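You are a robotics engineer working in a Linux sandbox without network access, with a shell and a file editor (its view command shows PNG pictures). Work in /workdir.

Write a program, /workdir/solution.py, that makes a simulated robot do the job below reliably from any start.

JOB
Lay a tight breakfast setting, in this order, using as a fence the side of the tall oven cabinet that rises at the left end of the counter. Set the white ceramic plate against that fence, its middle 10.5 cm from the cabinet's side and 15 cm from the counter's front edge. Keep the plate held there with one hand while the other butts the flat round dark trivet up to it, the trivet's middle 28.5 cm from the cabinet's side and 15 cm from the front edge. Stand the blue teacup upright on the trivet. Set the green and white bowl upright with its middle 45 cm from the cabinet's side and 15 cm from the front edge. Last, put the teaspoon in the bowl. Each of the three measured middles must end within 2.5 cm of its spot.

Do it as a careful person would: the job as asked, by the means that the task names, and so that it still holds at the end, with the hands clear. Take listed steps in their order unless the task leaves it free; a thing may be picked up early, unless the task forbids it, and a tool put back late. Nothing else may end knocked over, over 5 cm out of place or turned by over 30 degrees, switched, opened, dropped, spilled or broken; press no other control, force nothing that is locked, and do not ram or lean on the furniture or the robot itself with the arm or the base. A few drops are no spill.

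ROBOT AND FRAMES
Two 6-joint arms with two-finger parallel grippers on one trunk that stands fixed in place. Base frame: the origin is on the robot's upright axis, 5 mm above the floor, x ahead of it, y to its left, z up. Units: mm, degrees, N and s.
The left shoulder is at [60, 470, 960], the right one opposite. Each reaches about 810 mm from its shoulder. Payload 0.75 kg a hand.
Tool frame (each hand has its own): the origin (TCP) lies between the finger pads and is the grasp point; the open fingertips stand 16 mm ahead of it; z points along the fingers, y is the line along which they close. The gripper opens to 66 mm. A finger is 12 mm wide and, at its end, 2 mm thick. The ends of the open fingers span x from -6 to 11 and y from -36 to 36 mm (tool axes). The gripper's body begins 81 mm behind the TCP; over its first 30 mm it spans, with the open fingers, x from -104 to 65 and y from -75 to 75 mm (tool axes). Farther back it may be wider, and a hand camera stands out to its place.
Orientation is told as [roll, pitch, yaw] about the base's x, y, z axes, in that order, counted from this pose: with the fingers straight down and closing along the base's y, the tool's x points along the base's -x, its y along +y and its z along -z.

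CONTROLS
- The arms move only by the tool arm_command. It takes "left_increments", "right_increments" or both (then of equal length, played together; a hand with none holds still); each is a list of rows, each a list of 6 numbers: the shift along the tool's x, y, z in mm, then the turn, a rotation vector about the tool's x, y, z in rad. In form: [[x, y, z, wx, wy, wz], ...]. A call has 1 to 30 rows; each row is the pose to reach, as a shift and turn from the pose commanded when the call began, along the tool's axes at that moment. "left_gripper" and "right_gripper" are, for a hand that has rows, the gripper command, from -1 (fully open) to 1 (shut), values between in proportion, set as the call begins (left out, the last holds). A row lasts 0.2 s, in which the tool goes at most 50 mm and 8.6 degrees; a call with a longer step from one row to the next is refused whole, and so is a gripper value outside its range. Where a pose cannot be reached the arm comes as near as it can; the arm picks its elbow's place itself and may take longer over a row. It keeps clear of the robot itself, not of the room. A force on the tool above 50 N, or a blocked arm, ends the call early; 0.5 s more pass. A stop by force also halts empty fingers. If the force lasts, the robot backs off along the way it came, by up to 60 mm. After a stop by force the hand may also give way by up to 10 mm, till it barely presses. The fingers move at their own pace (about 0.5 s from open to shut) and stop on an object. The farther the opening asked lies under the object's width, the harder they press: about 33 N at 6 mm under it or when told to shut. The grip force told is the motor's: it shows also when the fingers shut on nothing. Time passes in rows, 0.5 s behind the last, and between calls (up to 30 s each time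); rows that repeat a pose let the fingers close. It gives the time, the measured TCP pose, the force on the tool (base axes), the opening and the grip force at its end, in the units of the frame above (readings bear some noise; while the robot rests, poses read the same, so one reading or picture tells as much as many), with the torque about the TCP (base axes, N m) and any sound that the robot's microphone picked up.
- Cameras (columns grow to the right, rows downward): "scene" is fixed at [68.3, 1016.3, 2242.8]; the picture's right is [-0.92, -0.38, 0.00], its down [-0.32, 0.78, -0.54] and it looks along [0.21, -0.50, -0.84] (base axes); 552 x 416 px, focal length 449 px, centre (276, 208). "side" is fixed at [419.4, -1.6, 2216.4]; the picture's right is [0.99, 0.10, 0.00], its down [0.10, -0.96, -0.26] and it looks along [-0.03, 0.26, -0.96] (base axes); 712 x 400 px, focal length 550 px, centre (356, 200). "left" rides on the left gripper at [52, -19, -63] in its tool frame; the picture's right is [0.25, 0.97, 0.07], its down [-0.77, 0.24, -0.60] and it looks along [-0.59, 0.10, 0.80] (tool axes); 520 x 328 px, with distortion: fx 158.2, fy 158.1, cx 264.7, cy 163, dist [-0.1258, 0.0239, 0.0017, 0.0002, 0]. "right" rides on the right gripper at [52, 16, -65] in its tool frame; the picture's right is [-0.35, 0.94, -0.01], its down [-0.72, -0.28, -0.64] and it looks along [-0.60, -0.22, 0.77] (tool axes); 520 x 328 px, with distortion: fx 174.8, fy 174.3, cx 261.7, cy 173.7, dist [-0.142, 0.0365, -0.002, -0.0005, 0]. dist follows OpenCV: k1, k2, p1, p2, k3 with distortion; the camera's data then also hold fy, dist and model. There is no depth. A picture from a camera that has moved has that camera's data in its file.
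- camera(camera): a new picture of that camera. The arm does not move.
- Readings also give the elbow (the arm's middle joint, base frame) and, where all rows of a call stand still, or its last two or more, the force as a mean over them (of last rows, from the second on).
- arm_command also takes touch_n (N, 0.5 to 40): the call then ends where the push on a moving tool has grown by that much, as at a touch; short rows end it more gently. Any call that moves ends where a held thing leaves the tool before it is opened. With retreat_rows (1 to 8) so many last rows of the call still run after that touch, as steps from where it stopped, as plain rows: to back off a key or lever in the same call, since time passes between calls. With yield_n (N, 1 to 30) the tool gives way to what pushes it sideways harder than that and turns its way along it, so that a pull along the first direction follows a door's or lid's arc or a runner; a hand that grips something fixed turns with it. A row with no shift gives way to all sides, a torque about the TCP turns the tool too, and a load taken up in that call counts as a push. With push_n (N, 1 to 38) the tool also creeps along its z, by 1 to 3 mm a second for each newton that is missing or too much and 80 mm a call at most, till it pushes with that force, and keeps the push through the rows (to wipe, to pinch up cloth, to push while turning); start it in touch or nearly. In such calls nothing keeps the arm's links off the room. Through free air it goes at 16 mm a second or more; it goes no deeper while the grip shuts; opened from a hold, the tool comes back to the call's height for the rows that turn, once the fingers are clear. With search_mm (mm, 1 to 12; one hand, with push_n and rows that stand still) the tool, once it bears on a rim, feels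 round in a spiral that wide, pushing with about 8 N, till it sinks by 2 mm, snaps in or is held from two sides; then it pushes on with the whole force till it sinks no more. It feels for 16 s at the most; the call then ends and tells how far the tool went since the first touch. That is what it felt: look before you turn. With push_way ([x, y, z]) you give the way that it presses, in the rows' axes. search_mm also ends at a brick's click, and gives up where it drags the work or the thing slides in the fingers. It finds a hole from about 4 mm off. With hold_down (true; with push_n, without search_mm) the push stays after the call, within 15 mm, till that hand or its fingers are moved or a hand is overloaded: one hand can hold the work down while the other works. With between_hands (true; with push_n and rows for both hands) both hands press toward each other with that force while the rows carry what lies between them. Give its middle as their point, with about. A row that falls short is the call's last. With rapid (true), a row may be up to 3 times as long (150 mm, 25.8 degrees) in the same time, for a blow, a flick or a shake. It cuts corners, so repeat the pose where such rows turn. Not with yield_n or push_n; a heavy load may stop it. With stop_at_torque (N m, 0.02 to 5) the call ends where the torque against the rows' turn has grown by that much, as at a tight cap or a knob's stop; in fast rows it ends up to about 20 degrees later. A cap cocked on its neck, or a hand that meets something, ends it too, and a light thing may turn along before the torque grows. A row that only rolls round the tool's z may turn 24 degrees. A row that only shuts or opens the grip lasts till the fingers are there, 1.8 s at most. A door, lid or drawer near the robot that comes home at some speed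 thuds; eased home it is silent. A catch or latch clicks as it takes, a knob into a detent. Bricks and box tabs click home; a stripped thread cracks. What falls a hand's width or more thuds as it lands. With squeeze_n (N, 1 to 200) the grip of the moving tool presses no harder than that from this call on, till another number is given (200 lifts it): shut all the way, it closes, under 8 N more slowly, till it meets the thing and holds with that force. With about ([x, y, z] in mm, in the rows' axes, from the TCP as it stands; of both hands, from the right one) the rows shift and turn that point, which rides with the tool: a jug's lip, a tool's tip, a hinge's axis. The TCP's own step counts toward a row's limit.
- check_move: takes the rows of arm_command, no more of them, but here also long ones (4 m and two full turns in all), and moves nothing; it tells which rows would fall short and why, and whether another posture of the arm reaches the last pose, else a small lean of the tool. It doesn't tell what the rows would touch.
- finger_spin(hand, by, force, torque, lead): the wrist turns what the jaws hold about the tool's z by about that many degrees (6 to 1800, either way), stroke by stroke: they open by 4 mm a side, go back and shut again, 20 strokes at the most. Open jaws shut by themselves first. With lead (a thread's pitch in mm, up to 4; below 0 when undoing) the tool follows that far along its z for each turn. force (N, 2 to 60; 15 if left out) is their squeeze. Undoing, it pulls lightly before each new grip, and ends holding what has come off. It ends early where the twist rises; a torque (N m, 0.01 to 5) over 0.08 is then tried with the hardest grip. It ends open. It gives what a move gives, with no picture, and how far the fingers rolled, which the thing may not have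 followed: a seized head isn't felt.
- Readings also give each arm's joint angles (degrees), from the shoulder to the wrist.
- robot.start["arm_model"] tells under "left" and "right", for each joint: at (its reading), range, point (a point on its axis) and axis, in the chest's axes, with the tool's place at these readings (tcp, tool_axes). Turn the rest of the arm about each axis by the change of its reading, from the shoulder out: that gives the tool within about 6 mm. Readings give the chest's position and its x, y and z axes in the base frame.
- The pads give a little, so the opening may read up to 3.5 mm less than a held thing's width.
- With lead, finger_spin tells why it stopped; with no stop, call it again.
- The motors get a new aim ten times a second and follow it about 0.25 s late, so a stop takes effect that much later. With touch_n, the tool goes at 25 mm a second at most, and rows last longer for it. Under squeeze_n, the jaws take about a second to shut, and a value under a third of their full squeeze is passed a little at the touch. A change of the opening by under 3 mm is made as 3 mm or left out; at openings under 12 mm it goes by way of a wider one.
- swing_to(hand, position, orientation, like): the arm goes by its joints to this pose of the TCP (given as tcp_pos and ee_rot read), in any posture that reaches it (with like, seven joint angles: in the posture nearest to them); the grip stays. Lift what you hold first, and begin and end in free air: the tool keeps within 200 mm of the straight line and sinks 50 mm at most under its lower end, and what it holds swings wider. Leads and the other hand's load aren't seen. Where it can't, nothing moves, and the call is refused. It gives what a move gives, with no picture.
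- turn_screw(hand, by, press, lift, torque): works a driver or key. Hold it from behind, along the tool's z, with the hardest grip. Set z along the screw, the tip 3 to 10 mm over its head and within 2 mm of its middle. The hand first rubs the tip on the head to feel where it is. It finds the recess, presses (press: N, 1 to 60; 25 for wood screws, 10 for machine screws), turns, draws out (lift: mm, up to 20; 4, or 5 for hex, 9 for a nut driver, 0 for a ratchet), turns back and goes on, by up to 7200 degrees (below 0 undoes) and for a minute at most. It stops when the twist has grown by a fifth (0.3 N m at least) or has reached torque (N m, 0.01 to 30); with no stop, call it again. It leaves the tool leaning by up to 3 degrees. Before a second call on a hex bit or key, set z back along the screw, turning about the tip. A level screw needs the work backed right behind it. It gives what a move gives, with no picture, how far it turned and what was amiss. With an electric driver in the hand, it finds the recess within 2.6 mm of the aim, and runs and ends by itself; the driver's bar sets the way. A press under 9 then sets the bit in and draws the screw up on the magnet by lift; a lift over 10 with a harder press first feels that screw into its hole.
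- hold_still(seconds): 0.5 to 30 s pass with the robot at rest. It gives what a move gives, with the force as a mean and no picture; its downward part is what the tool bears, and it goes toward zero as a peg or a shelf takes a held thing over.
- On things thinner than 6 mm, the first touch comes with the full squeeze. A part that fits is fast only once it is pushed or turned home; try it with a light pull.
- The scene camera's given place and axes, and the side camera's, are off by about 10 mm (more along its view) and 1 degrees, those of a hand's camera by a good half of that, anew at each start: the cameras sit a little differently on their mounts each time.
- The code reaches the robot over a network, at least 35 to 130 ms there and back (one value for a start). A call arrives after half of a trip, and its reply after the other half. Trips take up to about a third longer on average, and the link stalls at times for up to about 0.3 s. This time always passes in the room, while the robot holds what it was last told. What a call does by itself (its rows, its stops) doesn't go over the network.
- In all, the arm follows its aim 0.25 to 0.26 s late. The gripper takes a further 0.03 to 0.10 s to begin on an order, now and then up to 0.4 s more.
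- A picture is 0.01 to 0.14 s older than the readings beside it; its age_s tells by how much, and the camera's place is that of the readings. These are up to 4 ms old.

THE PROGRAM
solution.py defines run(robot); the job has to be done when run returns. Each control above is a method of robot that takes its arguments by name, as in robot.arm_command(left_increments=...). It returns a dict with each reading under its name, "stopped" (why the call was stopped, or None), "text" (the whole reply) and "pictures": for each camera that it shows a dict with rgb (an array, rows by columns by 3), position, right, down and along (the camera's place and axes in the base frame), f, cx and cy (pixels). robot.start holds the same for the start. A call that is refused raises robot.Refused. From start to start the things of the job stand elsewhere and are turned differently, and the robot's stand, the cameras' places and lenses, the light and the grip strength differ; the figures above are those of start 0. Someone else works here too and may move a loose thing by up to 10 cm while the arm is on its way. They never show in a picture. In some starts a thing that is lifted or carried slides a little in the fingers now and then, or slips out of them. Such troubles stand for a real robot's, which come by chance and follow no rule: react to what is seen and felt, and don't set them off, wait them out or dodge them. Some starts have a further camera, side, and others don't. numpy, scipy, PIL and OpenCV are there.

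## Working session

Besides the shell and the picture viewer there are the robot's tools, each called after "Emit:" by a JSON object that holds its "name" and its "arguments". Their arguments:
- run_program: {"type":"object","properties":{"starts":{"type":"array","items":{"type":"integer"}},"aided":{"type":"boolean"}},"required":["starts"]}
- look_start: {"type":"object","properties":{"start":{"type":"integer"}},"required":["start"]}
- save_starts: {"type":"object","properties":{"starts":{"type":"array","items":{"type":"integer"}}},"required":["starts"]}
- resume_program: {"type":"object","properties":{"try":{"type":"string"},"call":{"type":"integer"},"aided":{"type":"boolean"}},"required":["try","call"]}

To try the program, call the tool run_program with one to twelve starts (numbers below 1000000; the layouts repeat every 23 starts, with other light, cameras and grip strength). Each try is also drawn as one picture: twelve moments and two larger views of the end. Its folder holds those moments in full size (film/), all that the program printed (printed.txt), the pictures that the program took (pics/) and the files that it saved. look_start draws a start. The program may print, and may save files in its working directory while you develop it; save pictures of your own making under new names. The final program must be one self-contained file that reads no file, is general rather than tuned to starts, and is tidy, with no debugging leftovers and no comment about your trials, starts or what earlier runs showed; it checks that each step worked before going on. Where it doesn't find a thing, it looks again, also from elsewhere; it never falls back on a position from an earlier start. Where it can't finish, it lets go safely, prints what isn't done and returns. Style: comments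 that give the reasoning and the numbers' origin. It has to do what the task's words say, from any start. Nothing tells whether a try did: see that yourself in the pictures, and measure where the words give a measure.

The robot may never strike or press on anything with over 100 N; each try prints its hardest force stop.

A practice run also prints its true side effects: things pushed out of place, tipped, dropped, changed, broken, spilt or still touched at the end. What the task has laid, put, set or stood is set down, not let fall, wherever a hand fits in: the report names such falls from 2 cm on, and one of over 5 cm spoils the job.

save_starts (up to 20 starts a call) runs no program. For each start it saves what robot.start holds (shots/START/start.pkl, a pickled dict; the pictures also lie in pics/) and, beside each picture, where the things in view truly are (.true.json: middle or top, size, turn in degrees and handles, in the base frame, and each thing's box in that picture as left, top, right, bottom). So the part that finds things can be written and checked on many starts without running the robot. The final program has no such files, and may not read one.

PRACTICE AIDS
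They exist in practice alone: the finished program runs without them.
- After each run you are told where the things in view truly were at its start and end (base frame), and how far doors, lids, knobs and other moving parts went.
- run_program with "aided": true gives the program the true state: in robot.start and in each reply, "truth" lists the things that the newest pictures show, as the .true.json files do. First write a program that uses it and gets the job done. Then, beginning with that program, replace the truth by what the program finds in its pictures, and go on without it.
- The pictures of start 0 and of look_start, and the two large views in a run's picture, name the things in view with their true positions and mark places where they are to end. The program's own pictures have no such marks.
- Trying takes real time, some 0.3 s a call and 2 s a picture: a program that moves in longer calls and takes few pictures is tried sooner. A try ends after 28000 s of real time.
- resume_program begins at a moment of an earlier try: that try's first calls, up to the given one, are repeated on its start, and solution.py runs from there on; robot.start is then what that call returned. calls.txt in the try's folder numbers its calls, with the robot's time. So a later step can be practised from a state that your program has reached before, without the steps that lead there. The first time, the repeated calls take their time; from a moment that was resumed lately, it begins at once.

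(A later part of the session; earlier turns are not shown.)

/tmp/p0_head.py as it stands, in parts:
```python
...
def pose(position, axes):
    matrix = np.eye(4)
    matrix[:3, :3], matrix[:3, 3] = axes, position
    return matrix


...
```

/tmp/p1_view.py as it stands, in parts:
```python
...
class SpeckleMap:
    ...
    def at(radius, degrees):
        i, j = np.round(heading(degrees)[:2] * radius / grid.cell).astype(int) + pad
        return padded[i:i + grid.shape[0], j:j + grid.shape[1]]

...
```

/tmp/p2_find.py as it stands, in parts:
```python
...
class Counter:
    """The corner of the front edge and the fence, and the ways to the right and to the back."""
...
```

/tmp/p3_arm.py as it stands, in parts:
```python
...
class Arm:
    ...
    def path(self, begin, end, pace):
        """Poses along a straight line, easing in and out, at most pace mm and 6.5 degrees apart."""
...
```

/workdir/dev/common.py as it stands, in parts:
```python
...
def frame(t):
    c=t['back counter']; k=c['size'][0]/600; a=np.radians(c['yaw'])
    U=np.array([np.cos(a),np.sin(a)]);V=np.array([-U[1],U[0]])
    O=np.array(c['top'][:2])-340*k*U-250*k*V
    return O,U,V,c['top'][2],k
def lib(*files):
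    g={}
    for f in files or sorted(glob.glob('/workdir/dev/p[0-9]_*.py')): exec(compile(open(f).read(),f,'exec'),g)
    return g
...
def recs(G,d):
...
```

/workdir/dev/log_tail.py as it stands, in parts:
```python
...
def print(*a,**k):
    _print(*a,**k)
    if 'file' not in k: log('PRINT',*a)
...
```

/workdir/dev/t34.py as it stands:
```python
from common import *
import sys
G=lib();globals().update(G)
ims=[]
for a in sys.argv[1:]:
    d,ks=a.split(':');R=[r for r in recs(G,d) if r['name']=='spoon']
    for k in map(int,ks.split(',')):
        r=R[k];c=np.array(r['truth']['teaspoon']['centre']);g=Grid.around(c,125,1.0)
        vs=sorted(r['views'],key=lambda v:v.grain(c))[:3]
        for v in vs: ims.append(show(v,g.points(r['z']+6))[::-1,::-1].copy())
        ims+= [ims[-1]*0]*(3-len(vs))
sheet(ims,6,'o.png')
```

```bash
cd /workdir/runs; for d in 023_start7 023_start11; do n=$(grep -n "has not come along" $d/log.txt | head -1 | cut -d: -f1); sed -n "$((n-28)),$((n+42))p" $d/log.txt | grep -v locate | cut -c1-175; echo ======; done
```

```text
  find plate OK 0.80 r99.0 [122. 151.   0.]  TRUE [124. 149.] z[-3. 27.] tilt 3 yaw -91.0
   #68 mv l [95. 48. 25.] miss [ 2.1 -5.2  1.8 -0.3 -0.3 -1.1] J [ 23 -18   0 144 -50  19 -23] o 4.2 sag [0.1 1.6 0.2]
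  find plate OK 0.90 r99.0 [104. 151.   0.]  TRUE [105. 150.] z[-1. 20.] tilt 0 yaw -93.0
  plan 18 right (array([589.,  98.,  16.]), array([ 0., -0.,  0., 80.])) (array([360., 123.,  15.]), array([ 47., -16.,   0.,  71.]))
   #73 mv r [411. 106. 165.] miss [ 0.3 -1.2 -0.1 -0.4  0.3 -0.3] J [ 50  34   0  50  19  50 -20] o 66.1 sag [-0.1  0.3 -0.2]
   #74 mv r [411. 106.  60.] miss [-0.9 -1.7 -0.5 -0.3  0.3  0.1] J [ 50  35   0  68  29  32 -33] o 66.1 sag [-0.1  0.2  0. ]
  plan 25 right (array([589.,  98.,  16.]), array([ 0., -0.,  0., 80.])) (array([355., 111.,  15.]), array([ 44., -23.,   0.,  62.]))
   #79 mv r [410. 102. 165.] miss [-0.1  0.6 -1.3  0.1 -0.   0.2] J [ 50  33   0  50  20  50 -21] o 66.1 sag [-0.   0.4 -0.1]
   #80 mv r [598.  89. 165.] miss [-0.3  1.5  2.6  0.7  0.1 -0. ] J [ 41  28   0  46   6  98 -34] o 66.1 sag [-0.   0.3 -0.3]
   #81 mv r [593.  94. 106.] miss [-1.1  0.8  0.2  0.   0.4 -0. ] J [ 41  34   0  47   5  98 -35] o 66.1 sag [0.  0.3 0. ]
  find trivet OK 0.84 r75.0 [510. 111.   0.]  TRUE [512. 113.] z[-2. 10.] tilt 0 yaw 90.0
  plan 16 right (array([590.,  98.,  16.]), array([ 0., -0.,  0., 80.])) (array([361., 123.,  15.]), array([ 47., -16.,   0.,  71.]))
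   #86 grip r (66.0,) {} 66.1 [595.  96. 105.]
   #87 mv r [590.  98.  61.] miss [-1.4 -0.5 -0.6 -0.1  0.5  0.3] J [ 42  37   0  50   3  96 -33] o 66.1 sag [0.  0.2 0.2]
  find trivet OK 0.75 r75.0 [509. 112.   0.]  TRUE [512. 113.] z[-2. 10.] tilt 0 yaw 90.0
   #92 mv r [589.  98.  14.] miss [-1.6  0.4  2.9 -0.1  0.3  0.3] J [ 43  38   0  57   2  88 -33] o 65.8 sag [0.  0.2 0.2]
   #93 mv r [589.  98.  19.] miss [0.2 0.4 2.4 0.2 0.3 0.1] J [ 42  38   0  56   2  88 -33] o 66.1 sag [0.  0.2 0.2]
   #94 mv r [547. 102.  19.] miss [-0.8 -2.7 -0.1 -0.5  0.2  0.2] J [ 44  38   0  57   7  79 -31] o 66.1 sag [0.  0.2 0.2]
   #95 mv r [505. 106.  18.] miss [-0.5 -5.5  0.3 -0.6  0.4  0.2] J [ 44  38   0  58  12  70 -30] o 66.1 sag [0.  0.2 0.2]
   #96 mv r [463. 109.  18.] miss [-1.3 -0.3  2.6 -0.   0.1  0.1] J [ 46  40   0  58  18  58 -30] o 66.1 sag [0.  0.2 0.2]
   #97 mv r [421. 113.  18.] miss [ 1.3 -2.4  6.6 -0.1 -0.2 -0. ] J [ 48  42   0  57  23  48 -30] o 66.1 sag [0.  0.2 0.2]
   #98 mv r [379. 117.  18.] miss [ 0.8  0.2  8.   0.3 -0.1 -0. ] J [ 50  46   0  55  31  37 -33] o 66.1 sag [0.  0.2 0.2]
  find trivet OK 0.70 r75.0 [326. 148.   0.]  TRUE [329. 148.] z[-2. 10.] tilt 0 yaw 80.0
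PRINT Setback: the trivet has not come along with the fingers.
   #103 grip r (66.0,) {} 66.1 [380. 116.  26.]
   #104 mv r [402. 109.  63.] miss [-0.5  1.3 -1.8 -0.1  0.3  0.1] J [ 49  39   0  60  31  39 -33] o 66.1 sag [0.  0.2 0.2]
   #105 mv r [451.  91. 106.] miss [ 0.  -1.6 -1.1 -0.2  0.   0. ] J [ 46  26   0  73  33  40 -37] o 66.1 sag [ 0.  -0.   0.4]
   #106 grip r (66.0,) {} 66.1 [453.  91. 105.]
  find trivet OK 0.77 r75.0 [328. 147.   0.]  TRUE [329. 148.] z[-2. 10.] tilt 0 yaw 80.0
  plan 32 right (array([419., 128.,  16.]), array([44., -9.,  0., 78.])) (array([359., 120.,  15.]), array([ 47., -18.,   0.,  69.]))
   #111 mv r [454.  91. 165.] miss [ 0.4 -0.9 -2.  -0.1  0.  -0.3] J [ 46  25   0  64  27  49 -29] o 66.1 sag [0.1 0.  0.2]
   #112 mv r [409. 100. 165.] miss [-2.1 -1.1  3.2  0.1 -0.2  0.2] J [ 50  35   0  46  21  54 -19] o 66.1 sag [ 0.1  0.1 -0.1]
   #113 mv r [409. 100.  60.] miss [ 0.6  1.5  1.2 -0.1  0.3  0.1] J [ 49  36   0  64  29  37 -30] o 66.1 sag [ 0.1  0.5 -0.5]
  plan 33 right (array([419., 128.,  16.]), array([44., -9.,  0., 78.])) (array([359., 120.,  15.]), array([ 47., -18.,   0.,  69.]))
   #118 mv r [408. 100. 165.] miss [ 0.4 -1.8  0.8 -0.1 -0.  -0.4] J [ 49  35   0  47  21  52 -19] o 66.1 sag [0.1 0.3 0.2]
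   #119 mv r [481. 115. 165.] miss [ 0.5  0.5 -2.6 -0.1  0.2 -0.2] J [ 41  30   0  53  31  64 -37] o 66.1 sag [ 0.1  0.5 -0.1]
   #120 mv r [481. 115.  79.] miss [-1.2 -1.7 -1.1 -0.1  0.3  0.2] J [ 40  30   0  69  37  50 -48] o 66.1 sag [ 0.1  0.4 -0.1]
  find trivet OK 1.15 r75.0 [328. 147.   0.]  TRUE [329. 148.] z[-2. 10.] tilt 0 yaw 80.0
  plan 31 right (array([419., 128.,  16.]), array([44., -9.,  0., 78.])) (array([359., 120.,  15.]), array([ 47., -18.,   0.,  69.]))
   #125 grip r (66.0,) {} 66.1 [484. 116.  74.]
   #126 mv r [450. 121.  47.] miss [-1.3  0.8  2.2 -0.2  0.3  0.4] J [ 43  37   0  62  36  49 -46] o 66.1 sag [ 0.1  0.5 -0.4]
  find trivet OK 1.15 r75.0 [328. 148.   0.]  TRUE [329. 148.] z[-2. 10.] tilt 0 yaw 80.0
   #131 mv r [419. 128.  14.] miss [-1.3 -1.   2.9 -0.2  0.1  0. ] J [ 45  45   0  54  34  48 -43] o 65.8 sag [ 0.1  0.4 -0. ]
   #132 mv r [419. 128.  18.] miss [-0.3  0.1 -0.3 -0.1 -0.  -0. ] J [ 45  45   0  54  34  48 -43] o 66.1 sag [ 0.1  0.4 -0. ]
   #133 mv r [378. 112.  18.] miss [ 1.2 -1.9  2.8 -0.  -0.2  0.3] J [ 50  45   0  56  28  35 -30] o 66.1 sag [ 0.1  0.4 -0. ]
  find trivet OK 0.89 r72.0 [306. 144.   0.]  TRUE [310. 145.] z[-2. 10.] tilt 0 yaw 78.0
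   #138 mv r [354. 119.  21.] miss [ 1.   0.3  2.4  0.2 -0.   0.1] J [ 52  53   0  42  24  41 -23] o 66.1 sag [ 0.1  0.4 -0. ]
   #139 mv r [361. 117.  35.] miss [-1.5  0.5 -3.2 -0.7  0.3  0.1] J [ 51  50   0  44  24  42 -24] o 66.1 sag [ 0.1  0.4 -0. ]
   #140 grip r (66.0,) {} 66.1 [360. 116.  32.]
   #141 mv r [382. 108.  70.] miss [-1.  -0.8 -2.3 -0.1 -0.2  0.1] J [ 51  42   0  52  24  42 -25] o 66.1 sag [0.  0.2 0.3]
   #142 mv r [432.  88. 113.] miss [ 0.9  0.3 -0.1 -0.1  0.3 -0.2] J [ 49  29   0  66  26  42 -28] o 66.1 sag [-0.   0.3 -0.3]
   #143 grip r (66.0,) {} 66.1 [432.  89. 113.]
  find trivet OK 1.12 r75.0 [286. 146.   0.]  TRUE [286. 147.] z[-2. 10.] tilt 0 yaw 82.0
  find plate OK 1.10 r99.0 [102. 151.   0.]  TRUE [102. 150.] z[-1. 20.] tilt 0 yaw -93.0
   #148 grip l (26,) {} 25.2 [96. 48. 24.]
   #149 mv l [95. 27. 45.] miss [-0.2 -0.6 -2.7 -0.5  0.6  0.2] J [ 24 -25   0 146 -40  24 -32] o 26.2 sag [ 0.1  0.3 -0.2]
   #150 mv l [ 94. -23.  91.] miss [ 0.1 -0.3 -0.9 -0.6 -0.2  0.1] J [ 32 -41   0 145 -31  41 -38] o 26.2 sag [-0.   0.  -0.2]
   #151 grip l (66.0,) {} 66.1 [ 94. -24.  91.]
  plan 23 left (array([324., 341.,  58.]), array([-20., -41.,   0., -18.])) (array([253., 162.,  67.]), array([-20., -41.,   0., -18.]))
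   #152 mv r [432.  89. 165.] miss [ 0.1 -0.5 -1.3  0.   0.   0. ] J [ 49  29   0  57  23  51 -23] o 66.1 sag [0.  0.2 0. ]
======
  find plate OK 0.73 r99.0 [120. 147.   0.]  TRUE [119. 149.] z[ 0. 20.] tilt 0 yaw -88.0
   #71 mv l [121.  55.  23.] miss [-0.2 -0.4  0.   0.3 -0.2 -0.6] J [ 51  -5   0 135 -68  48  25] o 3.8 sag [0.1 0.6 0.2]
  find plate OK 0.72 r99.0 [ 96. 150.   0.]  TRUE [ 95. 151.] z[ 0. 20.] tilt 0 yaw -88.0
  plan 19 right (array([559.,  65.,  17.]), array([-14.,   6.,   0.,  68.])) (array([352., 130.,  16.]), array([39., -9.,  0., 77.]))
   #76 mv r [396. 118. 165.] miss [ 2.1 -0.9  1.2 -0.1 -0.  -0.2] J [ 46  34   0  45  21  66 -35] o 65.9 sag [-0.1  0.4 -0.4]
   #77 mv r [395. 119.  70.] miss [-1.2 -0.8 -3.3 -0.3  0.2  0.2] J [ 46  34   0  63  26  50 -43] o 65.9 sag [0.  0.3 0. ]
  plan 24 right (array([562.,  77.,  17.]), array([-20.,   4.,   0.,  77.])) (array([352., 130.,  16.]), array([39., -9.,  0., 77.]))
   #82 mv r [400. 115. 165.] miss [ 0.4  0.2  3.1  0.3 -0.5  0.1] J [ 46  33   0  47  22  65 -36] o 65.9 sag [-0.   0.2 -0.2]
   #83 mv r [545.  71. 165.] miss [-1.7 -1.2  1.7  0.4  0.   0.1] J [ 50  28   0  47 -11 104 -28] o 65.9 sag [-0.   0.4 -0.2]
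   #84 mv r [539.  77. 102.] miss [ 2.   2.8 -0.4  0.2 -0.2 -0.1] J [ 50  36   0  46 -11 105 -29] o 65.9 sag [ 0.   0.8 -0.7]
  find trivet OK 0.93 r75.0 [488.  96.   0.]  TRUE [487.  99.] z[-1. 11.] tilt 0 yaw -89.0
  plan 16 right (array([561.,  78.,  17.]), array([-20.,   4.,   0.,  78.])) (array([352., 130.,  16.]), array([39., -9.,  0., 78.]))
   #89 grip r (66.0,) {} 65.9 [535.  80. 102.]
   #90 mv r [548.  80.  59.] miss [ 0.5  1.  -1.6 -0.1 -0.  -0.1] J [ 49  42   0  46 -11 108 -31] o 65.9 sag [-0.   0.3  0.1]
  find trivet OK 0.82 r75.0 [488.  96.   0.]  TRUE [487.  99.] z[-1. 11.] tilt 0 yaw -89.0
   #95 mv r [562.  77.  15.] miss [-1.  -1.5  3.6  0.1  0.1  0. ] J [ 48  40   0  57 -10 100 -31] o 65.9 sag [-0.   0.   0.4]
   #96 mv r [562.  77.  21.] miss [-0.7 -1.5 -0.9  0.1  0.   0. ] J [ 48  40   0  57 -10 100 -31] o 65.9 sag [-0.   0.   0.4]
   #97 mv r [514.  89.  20.] miss [ 0.3 -3.5 -1.2 -0.8  0.2 -0.1] J [ 48  39   0  55  -3  90 -30] o 65.9 sag [-0.   0.   0.4]
   #98 mv r [467. 101.  20.] miss [-1.3 -2.3  1.7 -0.4  0.2 -0.1] J [ 48  38   0  57   4  76 -31] o 65.9 sag [-0.   0.   0.4]
   #99 mv r [419. 113.  20.] miss [ 0.6 -3.3  4.4 -0.4 -0.1 -0.1] J [ 48  39   0  59  13  61 -35] o 65.9 sag [-0.   0.   0.4]
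   #100 mv r [371. 125.  20.] miss [ 2.2 -4.4  7.7 -0.1 -0.1 -0.7] J [ 48  41   0  60  25  46 -42] o 65.9 sag [-0.   0.   0.4]
  find trivet OK 0.82 r75.0 [317. 149.   0.]  TRUE [317. 151.] z[-1. 11.] tilt 0 yaw -94.0
PRINT Setback: the trivet has not come along with the fingers.
   #105 grip r (66.0,) {} 65.9 [374. 127.  27.]
   #106 mv r [393. 122.  68.] miss [-0.5 -1.7 -0.3 -0.3  0.3  0.2] J [ 46  35   0  62  24  50 -41] o 65.9 sag [-0.   0.   0.4]
   #107 mv r [438. 110. 122.] miss [-0.8 -1.8 -2.4 -0.2  0.2 -0.1] J [ 44  25   0  69  25  54 -43] o 65.9 sag [0.  0.1 0.5]
   #108 grip r (66.0,) {} 65.9 [440. 109. 119.]
  find trivet OK 0.82 r75.0 [319. 148.   0.]  TRUE [317. 150.] z[-1. 11.] tilt 0 yaw -94.0
  plan 23 right (array([409., 145.,  17.]), array([35., -0.,  0., 89.])) (array([353., 134.,  16.]), array([39., -7.,  0., 80.]))
   #113 mv r [441. 110. 165.] miss [-1.5 -0.4  1.1  0.3 -0.1  0.3] J [ 44  24   0  61  23  62 -39] o 65.9 sag [ 0.1  0.2 -0. ]
   #114 mv r [399. 123. 165.] miss [-0.8 -0.4  0.4 -0.1 -0.   0.1] J [ 45  33   0  48  24  64 -40] o 65.9 sag [ 0.1  0.5 -0.4]
   #115 mv r [397. 125.  70.] miss [-0.4  1.6  0.7 -0.3 -0.1  0.1] J [ 46  36   0  60  26  53 -46] o 65.9 sag [ 0.1  0.5 -0.4]
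  plan 22 right (array([409., 145.,  17.]), array([35., -0.,  0., 89.])) (array([353., 134.,  16.]), array([39., -7.,  0., 80.]))
   #120 mv r [397. 122. 165.] miss [ 1.6  0.1 -5.8 -0.2  0.3  0. ] J [ 45  34   0  47  24  64 -40] o 65.9 sag [-0.1  0.4  0.1]
   #121 mv r [463. 141. 165.] miss [ 0.8 -1.6  3.9  0.3 -0.2 -0.2] J [ 38  32   0  46  27  76 -53] o 65.9 sag [ 0.   0.1 -0.2]
   #122 mv r [461. 143.  90.] miss [-2.  -0.4  0.4 -0.2  0.3  0.3] J [ 38  34   0  57  28  68 -58] o 65.9 sag [ 0.2  0.3 -0.1]
  find trivet OK 1.25 r75.0 [319. 148.   0.]  TRUE [317. 150.] z[-1. 11.] tilt 0 yaw -94.0
  plan 21 right (array([410., 145.,  17.]), array([35., -0.,  0., 89.])) (array([353., 134.,  16.]), array([39., -7.,  0., 80.]))
   #127 grip r (66.0,) {} 65.9 [461. 142.  91.]
   #128 mv r [435. 144.  53.] miss [-1.1 -0.7  0.3 -0.3  0.2  0.2] J [ 40  39   0  56  28  64 -58] o 65.9 sag [ 0.1  0.4 -0.2]
  find trivet OK 1.13 r72.0 [321. 148.   0.]  TRUE [317. 150.] z[-1. 11.] tilt 0 yaw -94.0
   #133 mv r [411. 145.  15.] miss [-0.1 -1.9  3.5 -0.2 -0.   0.3] J [ 42  44   0  53  29  60 -58] o 65.9 sag [ 0.1  0.4 -0.1]
   #134 mv r [411. 145.  20.] miss [-0.3  0.9 -0.1  0.   0.   0.1] J [ 42  44   0  52  29  60 -57] o 65.9 sag [ 0.1  0.4 -0.1]
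   #135 mv r [372. 130.  20.] miss [ 2.4 -2.5  4.2  0.  -0.2 -0. ] J [ 46  43   0  57  28  49 -47] o 65.9 sag [ 0.1  0.4 -0.1]
  find trivet OK 0.96 r72.0 [305. 147.   0.]  TRUE [302. 150.] z[-1. 11.] tilt 0 yaw -96.0
   #140 mv r [344. 135.  24.] miss [ 0.9 -0.2  3.7  0.3 -0.4 -0.1] J [ 48  49   0  44  24  53 -42] o 65.9 sag [ 0.1  0.4 -0.1]
   #141 mv r [352. 135.  40.] miss [-0.5  1.3 -0.9 -0.3 -0.   0.2] J [ 48  47   0  46  24  54 -42] o 65.9 sag [ 0.1  0.4 -0.1]
   #142 grip r (66.0,) {} 65.9 [351. 134.  39.]
   #143 mv r [370. 130.  80.] miss [-1.4 -0.9 -2.9 -0.3 -0.   0.3] J [ 47  42   0  49  24  57 -42] o 65.9 sag [0.  0.1 0.5]
   #144 mv r [415. 120. 131.] miss [ 0.2 -0.3  0.6 -0.2  0.2 -0.4] J [ 44  31   0  56  25  60 -43] o 65.9 sag [ 0.   0.2 -0. ]
   #145 grip r (66.0,) {} 65.9 [415. 120. 131.]
  find trivet OK 1.19 r72.0 [295. 150.   0.]  TRUE [292. 153.] z[-1. 11.] tilt 0 yaw -98.0
  find plate OK 1.01 r99.0 [ 96. 150.   0.]  TRUE [ 95. 152.] z[ 0. 20.] tilt 0 yaw -88.0
  plan 25 right (array([381., 137.,  17.]), array([35., -4.,  0., 83.])) (array([351., 138.,  16.]), array([45., -6.,  0., 83.]))
   #150 mv r [400. 131.  65.] miss [-1.9 -1.1  0.3 -0.6  0.4  0.1] J [ 43  35   0  64  36  49 -56] o 65.9 sag [-0.   0.2  0.1]
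  plan 25 right (array([381., 137.,  17.]), array([35., -4.,  0., 83.])) (array([351., 138.,  16.]), array([45., -6.,  0., 83.]))
   #155 mv r [432. 129.  90.] miss [ 0.3 -1.7  1.1  0.1  0.1  0.1] J [ 42  34   0  58  24  62 -47] o 65.9 sag [-0.1  0.3  0.2]
======
```

```bash
cd /workdir/runs; for d in 023_start3 023_start18; do grep -n "find bowl\|PRINT" $d/log.txt | cut -c1-175; echo ======; done; grep "find spoon\|find jar\|PRINT" 023_start11/log.txt | cut -c1-150
```

```text
28:  find bowl OK 0.76 r75.0 [739.  74.   0.]  TRUE [752.  77.] z[ 0. 69.] tilt 0 yaw 77.0
130:  find bowl OK 1.04 r75.0 [738.  75.   0.]  TRUE [752.  77.] z[ 0. 69.] tilt 0 yaw 77.0
135:  find bowl OK 1.03 r75.0 [738.  76.   0.]  TRUE [752.  77.] z[ 0. 69.] tilt 0 yaw 77.0
151:  find bowl OK 0.95 r75.0 [451. 145.   0.]  TRUE [459. 148.] z[ 0. 69.] tilt 0 yaw 79.0
172:  find bowl OK 0.49 r73.0 [445. 155.   0.]  TRUE [459. 148.] z[ 0. 69.] tilt 0 yaw 79.0 HELD TRUE [439. 158.] z[ 81. 162.] tilt 28 yaw -127.0
177:PRINT Setback: the bowl is no longer where it was.
204:  find bowl NO 0.31 r65.0 [425. 150.   0.]  TRUE [459. 148.] z[ 0. 69.] tilt 0 yaw 79.0 HELD TRUE [428. 172.] z[ 83. 162.] tilt 27 yaw -127.0
222:  find bowl OK 0.88 r75.0 [451. 145.   0.]  TRUE [459. 148.] z[ 0. 69.] tilt 0 yaw 79.0
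225:PRINT The setting is laid.
======
26:  find bowl OK 0.79 r79.0 [777. 106.   0.]  TRUE [773. 103.] z[ 0. 72.] tilt 0 yaw 173.0
126:  find bowl OK 1.09 r79.0 [776. 105.   0.]  TRUE [773. 103.] z[ 0. 72.] tilt 0 yaw 173.0
131:  find bowl OK 1.04 r79.0 [777. 106.   0.]  TRUE [773. 103.] z[ 0. 72.] tilt 0 yaw 173.0
150:  find bowl OK 1.10 r79.0 [447. 157.   0.]  TRUE [445. 155.] z[ 0. 72.] tilt 0 yaw -179.0
171:  find bowl OK 0.66 r79.0 [382. 109.   0.]  TRUE [378. 105.] z[ 0. 72.] tilt 0 yaw 177.0 HELD TRUE [417. 147.] z[ 89. 181.] tilt 42 yaw -82.0
177:PRINT Setback: the bowl is no longer where it was.
189:  find bowl OK 1.04 r79.0 [380. 108.   0.]  TRUE [378. 105.] z[ 0. 72.] tilt 0 yaw 177.0
194:  find bowl OK 0.99 r79.0 [380. 108.   0.]  TRUE [378. 105.] z[ 0. 72.] tilt 0 yaw 177.0
210:  find bowl OK 1.07 r79.0 [438. 142.  -0.]  TRUE [437. 140.] z[ 0. 72.] tilt 0 yaw 180.0
214:  find bowl OK 1.07 r79.0 [438. 142.  -0.]  TRUE [437. 140.] z[ 0. 72.] tilt 0 yaw 180.0
219:  find bowl OK 1.03 r79.0 [437. 142.  -0.]  TRUE [437. 140.] z[ 0. 72.] tilt 0 yaw 180.0
238:  find bowl OK 1.07 r79.0 [445. 150.  -0.]  TRUE [443. 148.] z[ 0. 72.] tilt 0 yaw 179.0
284:  find bowl NO 0.43 r71.0 [429. 161.  -0.]  TRUE [443. 148.] z[ 0. 72.] tilt 0 yaw 179.0 HELD TRUE [432. 159.] z[ 79. 169.] tilt 89 yaw -152.0
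301:  find bowl OK 1.03 r79.0 [446. 150.  -0.]  TRUE [443. 148.] z[ 0. 72.] tilt 0 yaw 179.0
304:PRINT The setting is laid.
======
  find jar OK 0.53 r34.715 [688. 391.   0.]  TRUE [688. 392.] z[  0. 130.] tilt 0 yaw -42.0
  find spoon OK 0.58 r75.0 [617. 291.   0.] -68 TRUE [618. 295.] z[ 0. 15.] tilt 0 yaw 116.0
PRINT Setback: the trivet has not come along with the fingers.
  find spoon OK 0.96 r75.0 [619. 293.   0.] -66 TRUE [618. 295.] z[ 0. 15.] tilt 0 yaw 116.0
  find spoon OK 0.48 r75.0 [642. 274.   0.] 106 TRUE [573. 251.] z[ 0. 15.] tilt 0 yaw 116.0
PRINT Setback: the spoon is no longer seen where it was.
  find spoon OK 0.40 r65.0 [627. 272.   0.] -70 TRUE [573. 251.] z[ 0. 15.] tilt 0 yaw 116.0
  find spoon OK 0.35 r65.0 [627. 272.   0.] -72 TRUE [573. 251.] z[ 0. 15.] tilt 0 yaw 116.0
PRINT Setback: the spoon is not between the fingers.
  find spoon OK 0.42 r65.0 [572. 274.   0.] 104 TRUE [563. 274.] z[-3. 19.] tilt 13 yaw 105.0
  find spoon OK 0.69 r70.0 [565. 274.   0.] 104 TRUE [563. 274.] z[-3. 19.] tilt 13 yaw 105.0
  find spoon OK 0.53 r75.0 [564. 272.   0.] -76 TRUE [563. 274.] z[-3. 19.] tilt 13 yaw 105.0
PRINT Setback: the spoon is no longer seen where it was.
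  find spoon OK 0.60 r65.0 [569. 274.   0.] 104 TRUE [563. 274.] z[-3. 19.] tilt 13 yaw 105.0
  find spoon OK 0.56 r75.0 [565. 273.   0.] -78 TRUE [563. 274.] z[-3. 19.] tilt 13 yaw 105.0
PRINT Setback: the spoon is no longer seen where it was.
  find spoon OK 0.62 r65.0 [571. 275.   0.] 102 TRUE [563. 274.] z[-3. 19.] tilt 13 yaw 105.0
  find spoon OK 0.65 r65.0 [567. 275.   0.] 104 TRUE [563. 274.] z[-3. 19.] tilt 13 yaw 105.0
  find spoon OK 0.52 r75.0 [564. 273.   0.] -76 TRUE [563. 274.] z[-3. 19.] tilt 13 yaw 105.0
PRINT Setback: the spoon is no longer seen where it was.
  find spoon OK 0.60 r65.0 [570. 274.   0.] 104 TRUE [563. 274.] z[-3. 19.] tilt 13 yaw 105.0
  find spoon OK 0.55 r75.0 [563. 273.   0.] -78 TRUE [563. 274.] z[-3. 19.] tilt 13 yaw 105.0
PRINT Setback: the spoon is no longer seen where it was.
  find spoon OK 0.64 r65.0 [571. 275.   0.] 102 TRUE [563. 274.] z[-3. 19.] tilt 13 yaw 105.0
  find spoon OK 0.65 r65.0 [572. 276.   0.] 104 TRUE [563. 274.] z[-3. 19.] tilt 13 yaw 105.0
  find spoon OK 0.57 r75.0 [565. 274.   0.] -78 TRUE [563. 274.] z[-3. 19.] tilt 13 yaw 105.0
PRINT Setback: the spoon is no longer seen where it was.
  find spoon OK 0.66 r65.0 [573. 275.   0.] 102 TRUE [563. 274.] z[-3. 19.] tilt 13 yaw 105.0
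  find spoon OK 0.65 r65.0 [567. 275.   0.] 104 TRUE [563. 274.] z[-3. 19.] tilt 13 yaw 105.0
  find spoon OK 0.53 r75.0 [564. 272.   0.] -76 TRUE [563. 274.] z[-3. 19.] tilt 13 yaw 105.0
PRINT Setback: the spoon is no longer seen where it was.
PRINT Not done: putting the spoon in its place.
```

```bash
cd /workdir/dev; python3 t34.py 023_start11:1,2,3,4,6,7 016_start3:1,2 
```

```text
(no output)
```

View /workdir/dev/o.png

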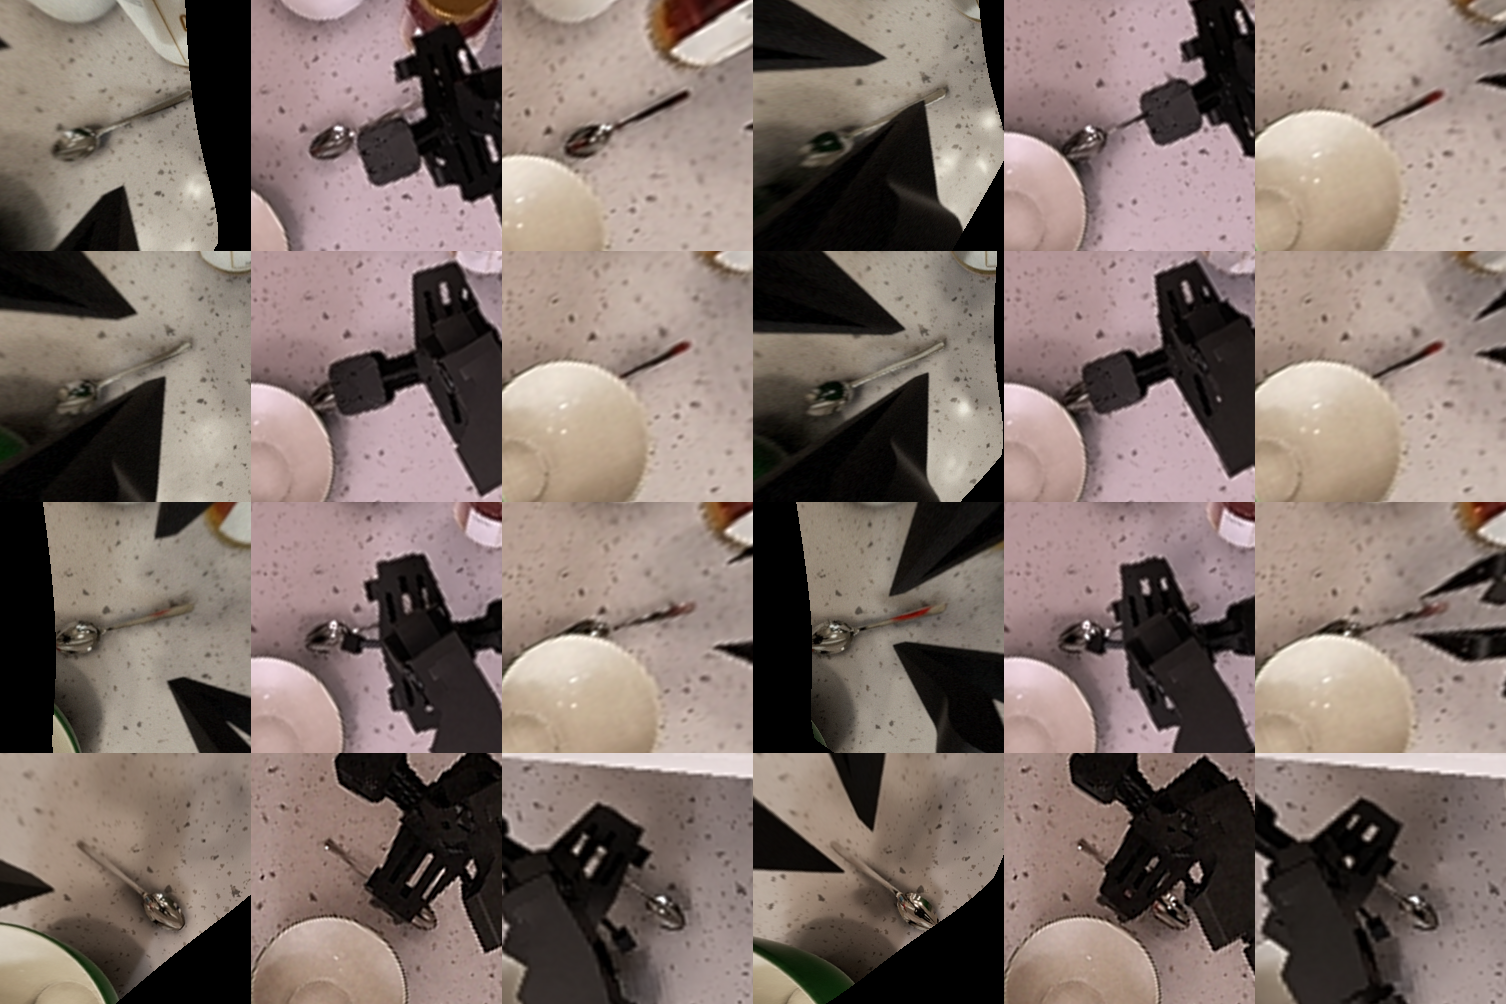

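```bash
cd /workdir/dev; cat > ds.py <<'E'
from common import *
import os,sys
def cases(G,pat=('014','015','016','018','023')):
    g=type('g',(),G);out=[]
    for d in sorted(os.listdir('/workdir/runs')):
        if d[:3] not in pat or not os.path.exists(f'/workdir/runs/{d}/rec.pkl'): continue
        last=None;th={}
        R=recs(G,d)
        for k,r in enumerate(R):
            T=r['truth']
            if not T: continue
            O,U,V,z,kk=frame(T);C=r['counter']
            def P(n):
                c=np.array(T[n]['centre'][:2],float)
                if n=='teacup': h=np.array(T[n]['handles'][0][:2])-c;c=c-13*h/np.linalg.norm(h)
                return C.at((c-O)@U,(c-O)@V,max(T[n]['foot_top_z'][0]-z,0) if n!='lid' else 0)
            key=tuple(r['views'][0].pose[:3,3].round(2))
            nxt=R[k+1] if k+1<len(R) else None
            if r['name']!='spoon' and (key==last or nxt and tuple(nxt['views'][0].pose[:3,3].round(2))==key): continue
            last=key
            Th=G['Thing'];b=T['cereal bowl']['size']
            things=dict(plate=Th(P('side plate'),99,20,1),trivet=Th(P('round trivet'),75,9,1),cup=Th(P('teacup'),42,62,1),bowl=Th(P('cereal bowl'),b[0]/2-1,b[2],1))
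            if 'lid' in T: things['jar']=Th(P('lid'),34,T['lid']['foot_top_z'][1]-z,1)
            s=T['teaspoon'];yaw=s['yaw']+180-T['back counter']['yaw']+G['azimuth'](C.right)
            lo,hi=np.array(s['foot_top_z'])-z
            state='flat' if hi<32 else 'bowl' if lo<15 and G['apart'](P('teaspoon'),things['bowl'].place)<50 else 'air'
            out.append(dict(id=f'{d}:{k}',name=r['name'],views=r['views'],near=r['near'],z=r['z'],counter=C,things=things,place=P('teaspoon'),yaw=yaw,state=state,length=s['size'][0],found=r['found']))
    return out
if __name__=='__main__':
    import collections
    C=cases(lib());print(collections.Counter((c['name']=='spoon',c['state'],len(c['views'])>3) for c in C))
E
python3 ds.py; free -g
```

```text
               total        used        free      shared  buff/cache   available
Mem:               3           0           3           0           0           3
Swap:              0           0           0bash:  6676 Killed                     python3 ds.py
```

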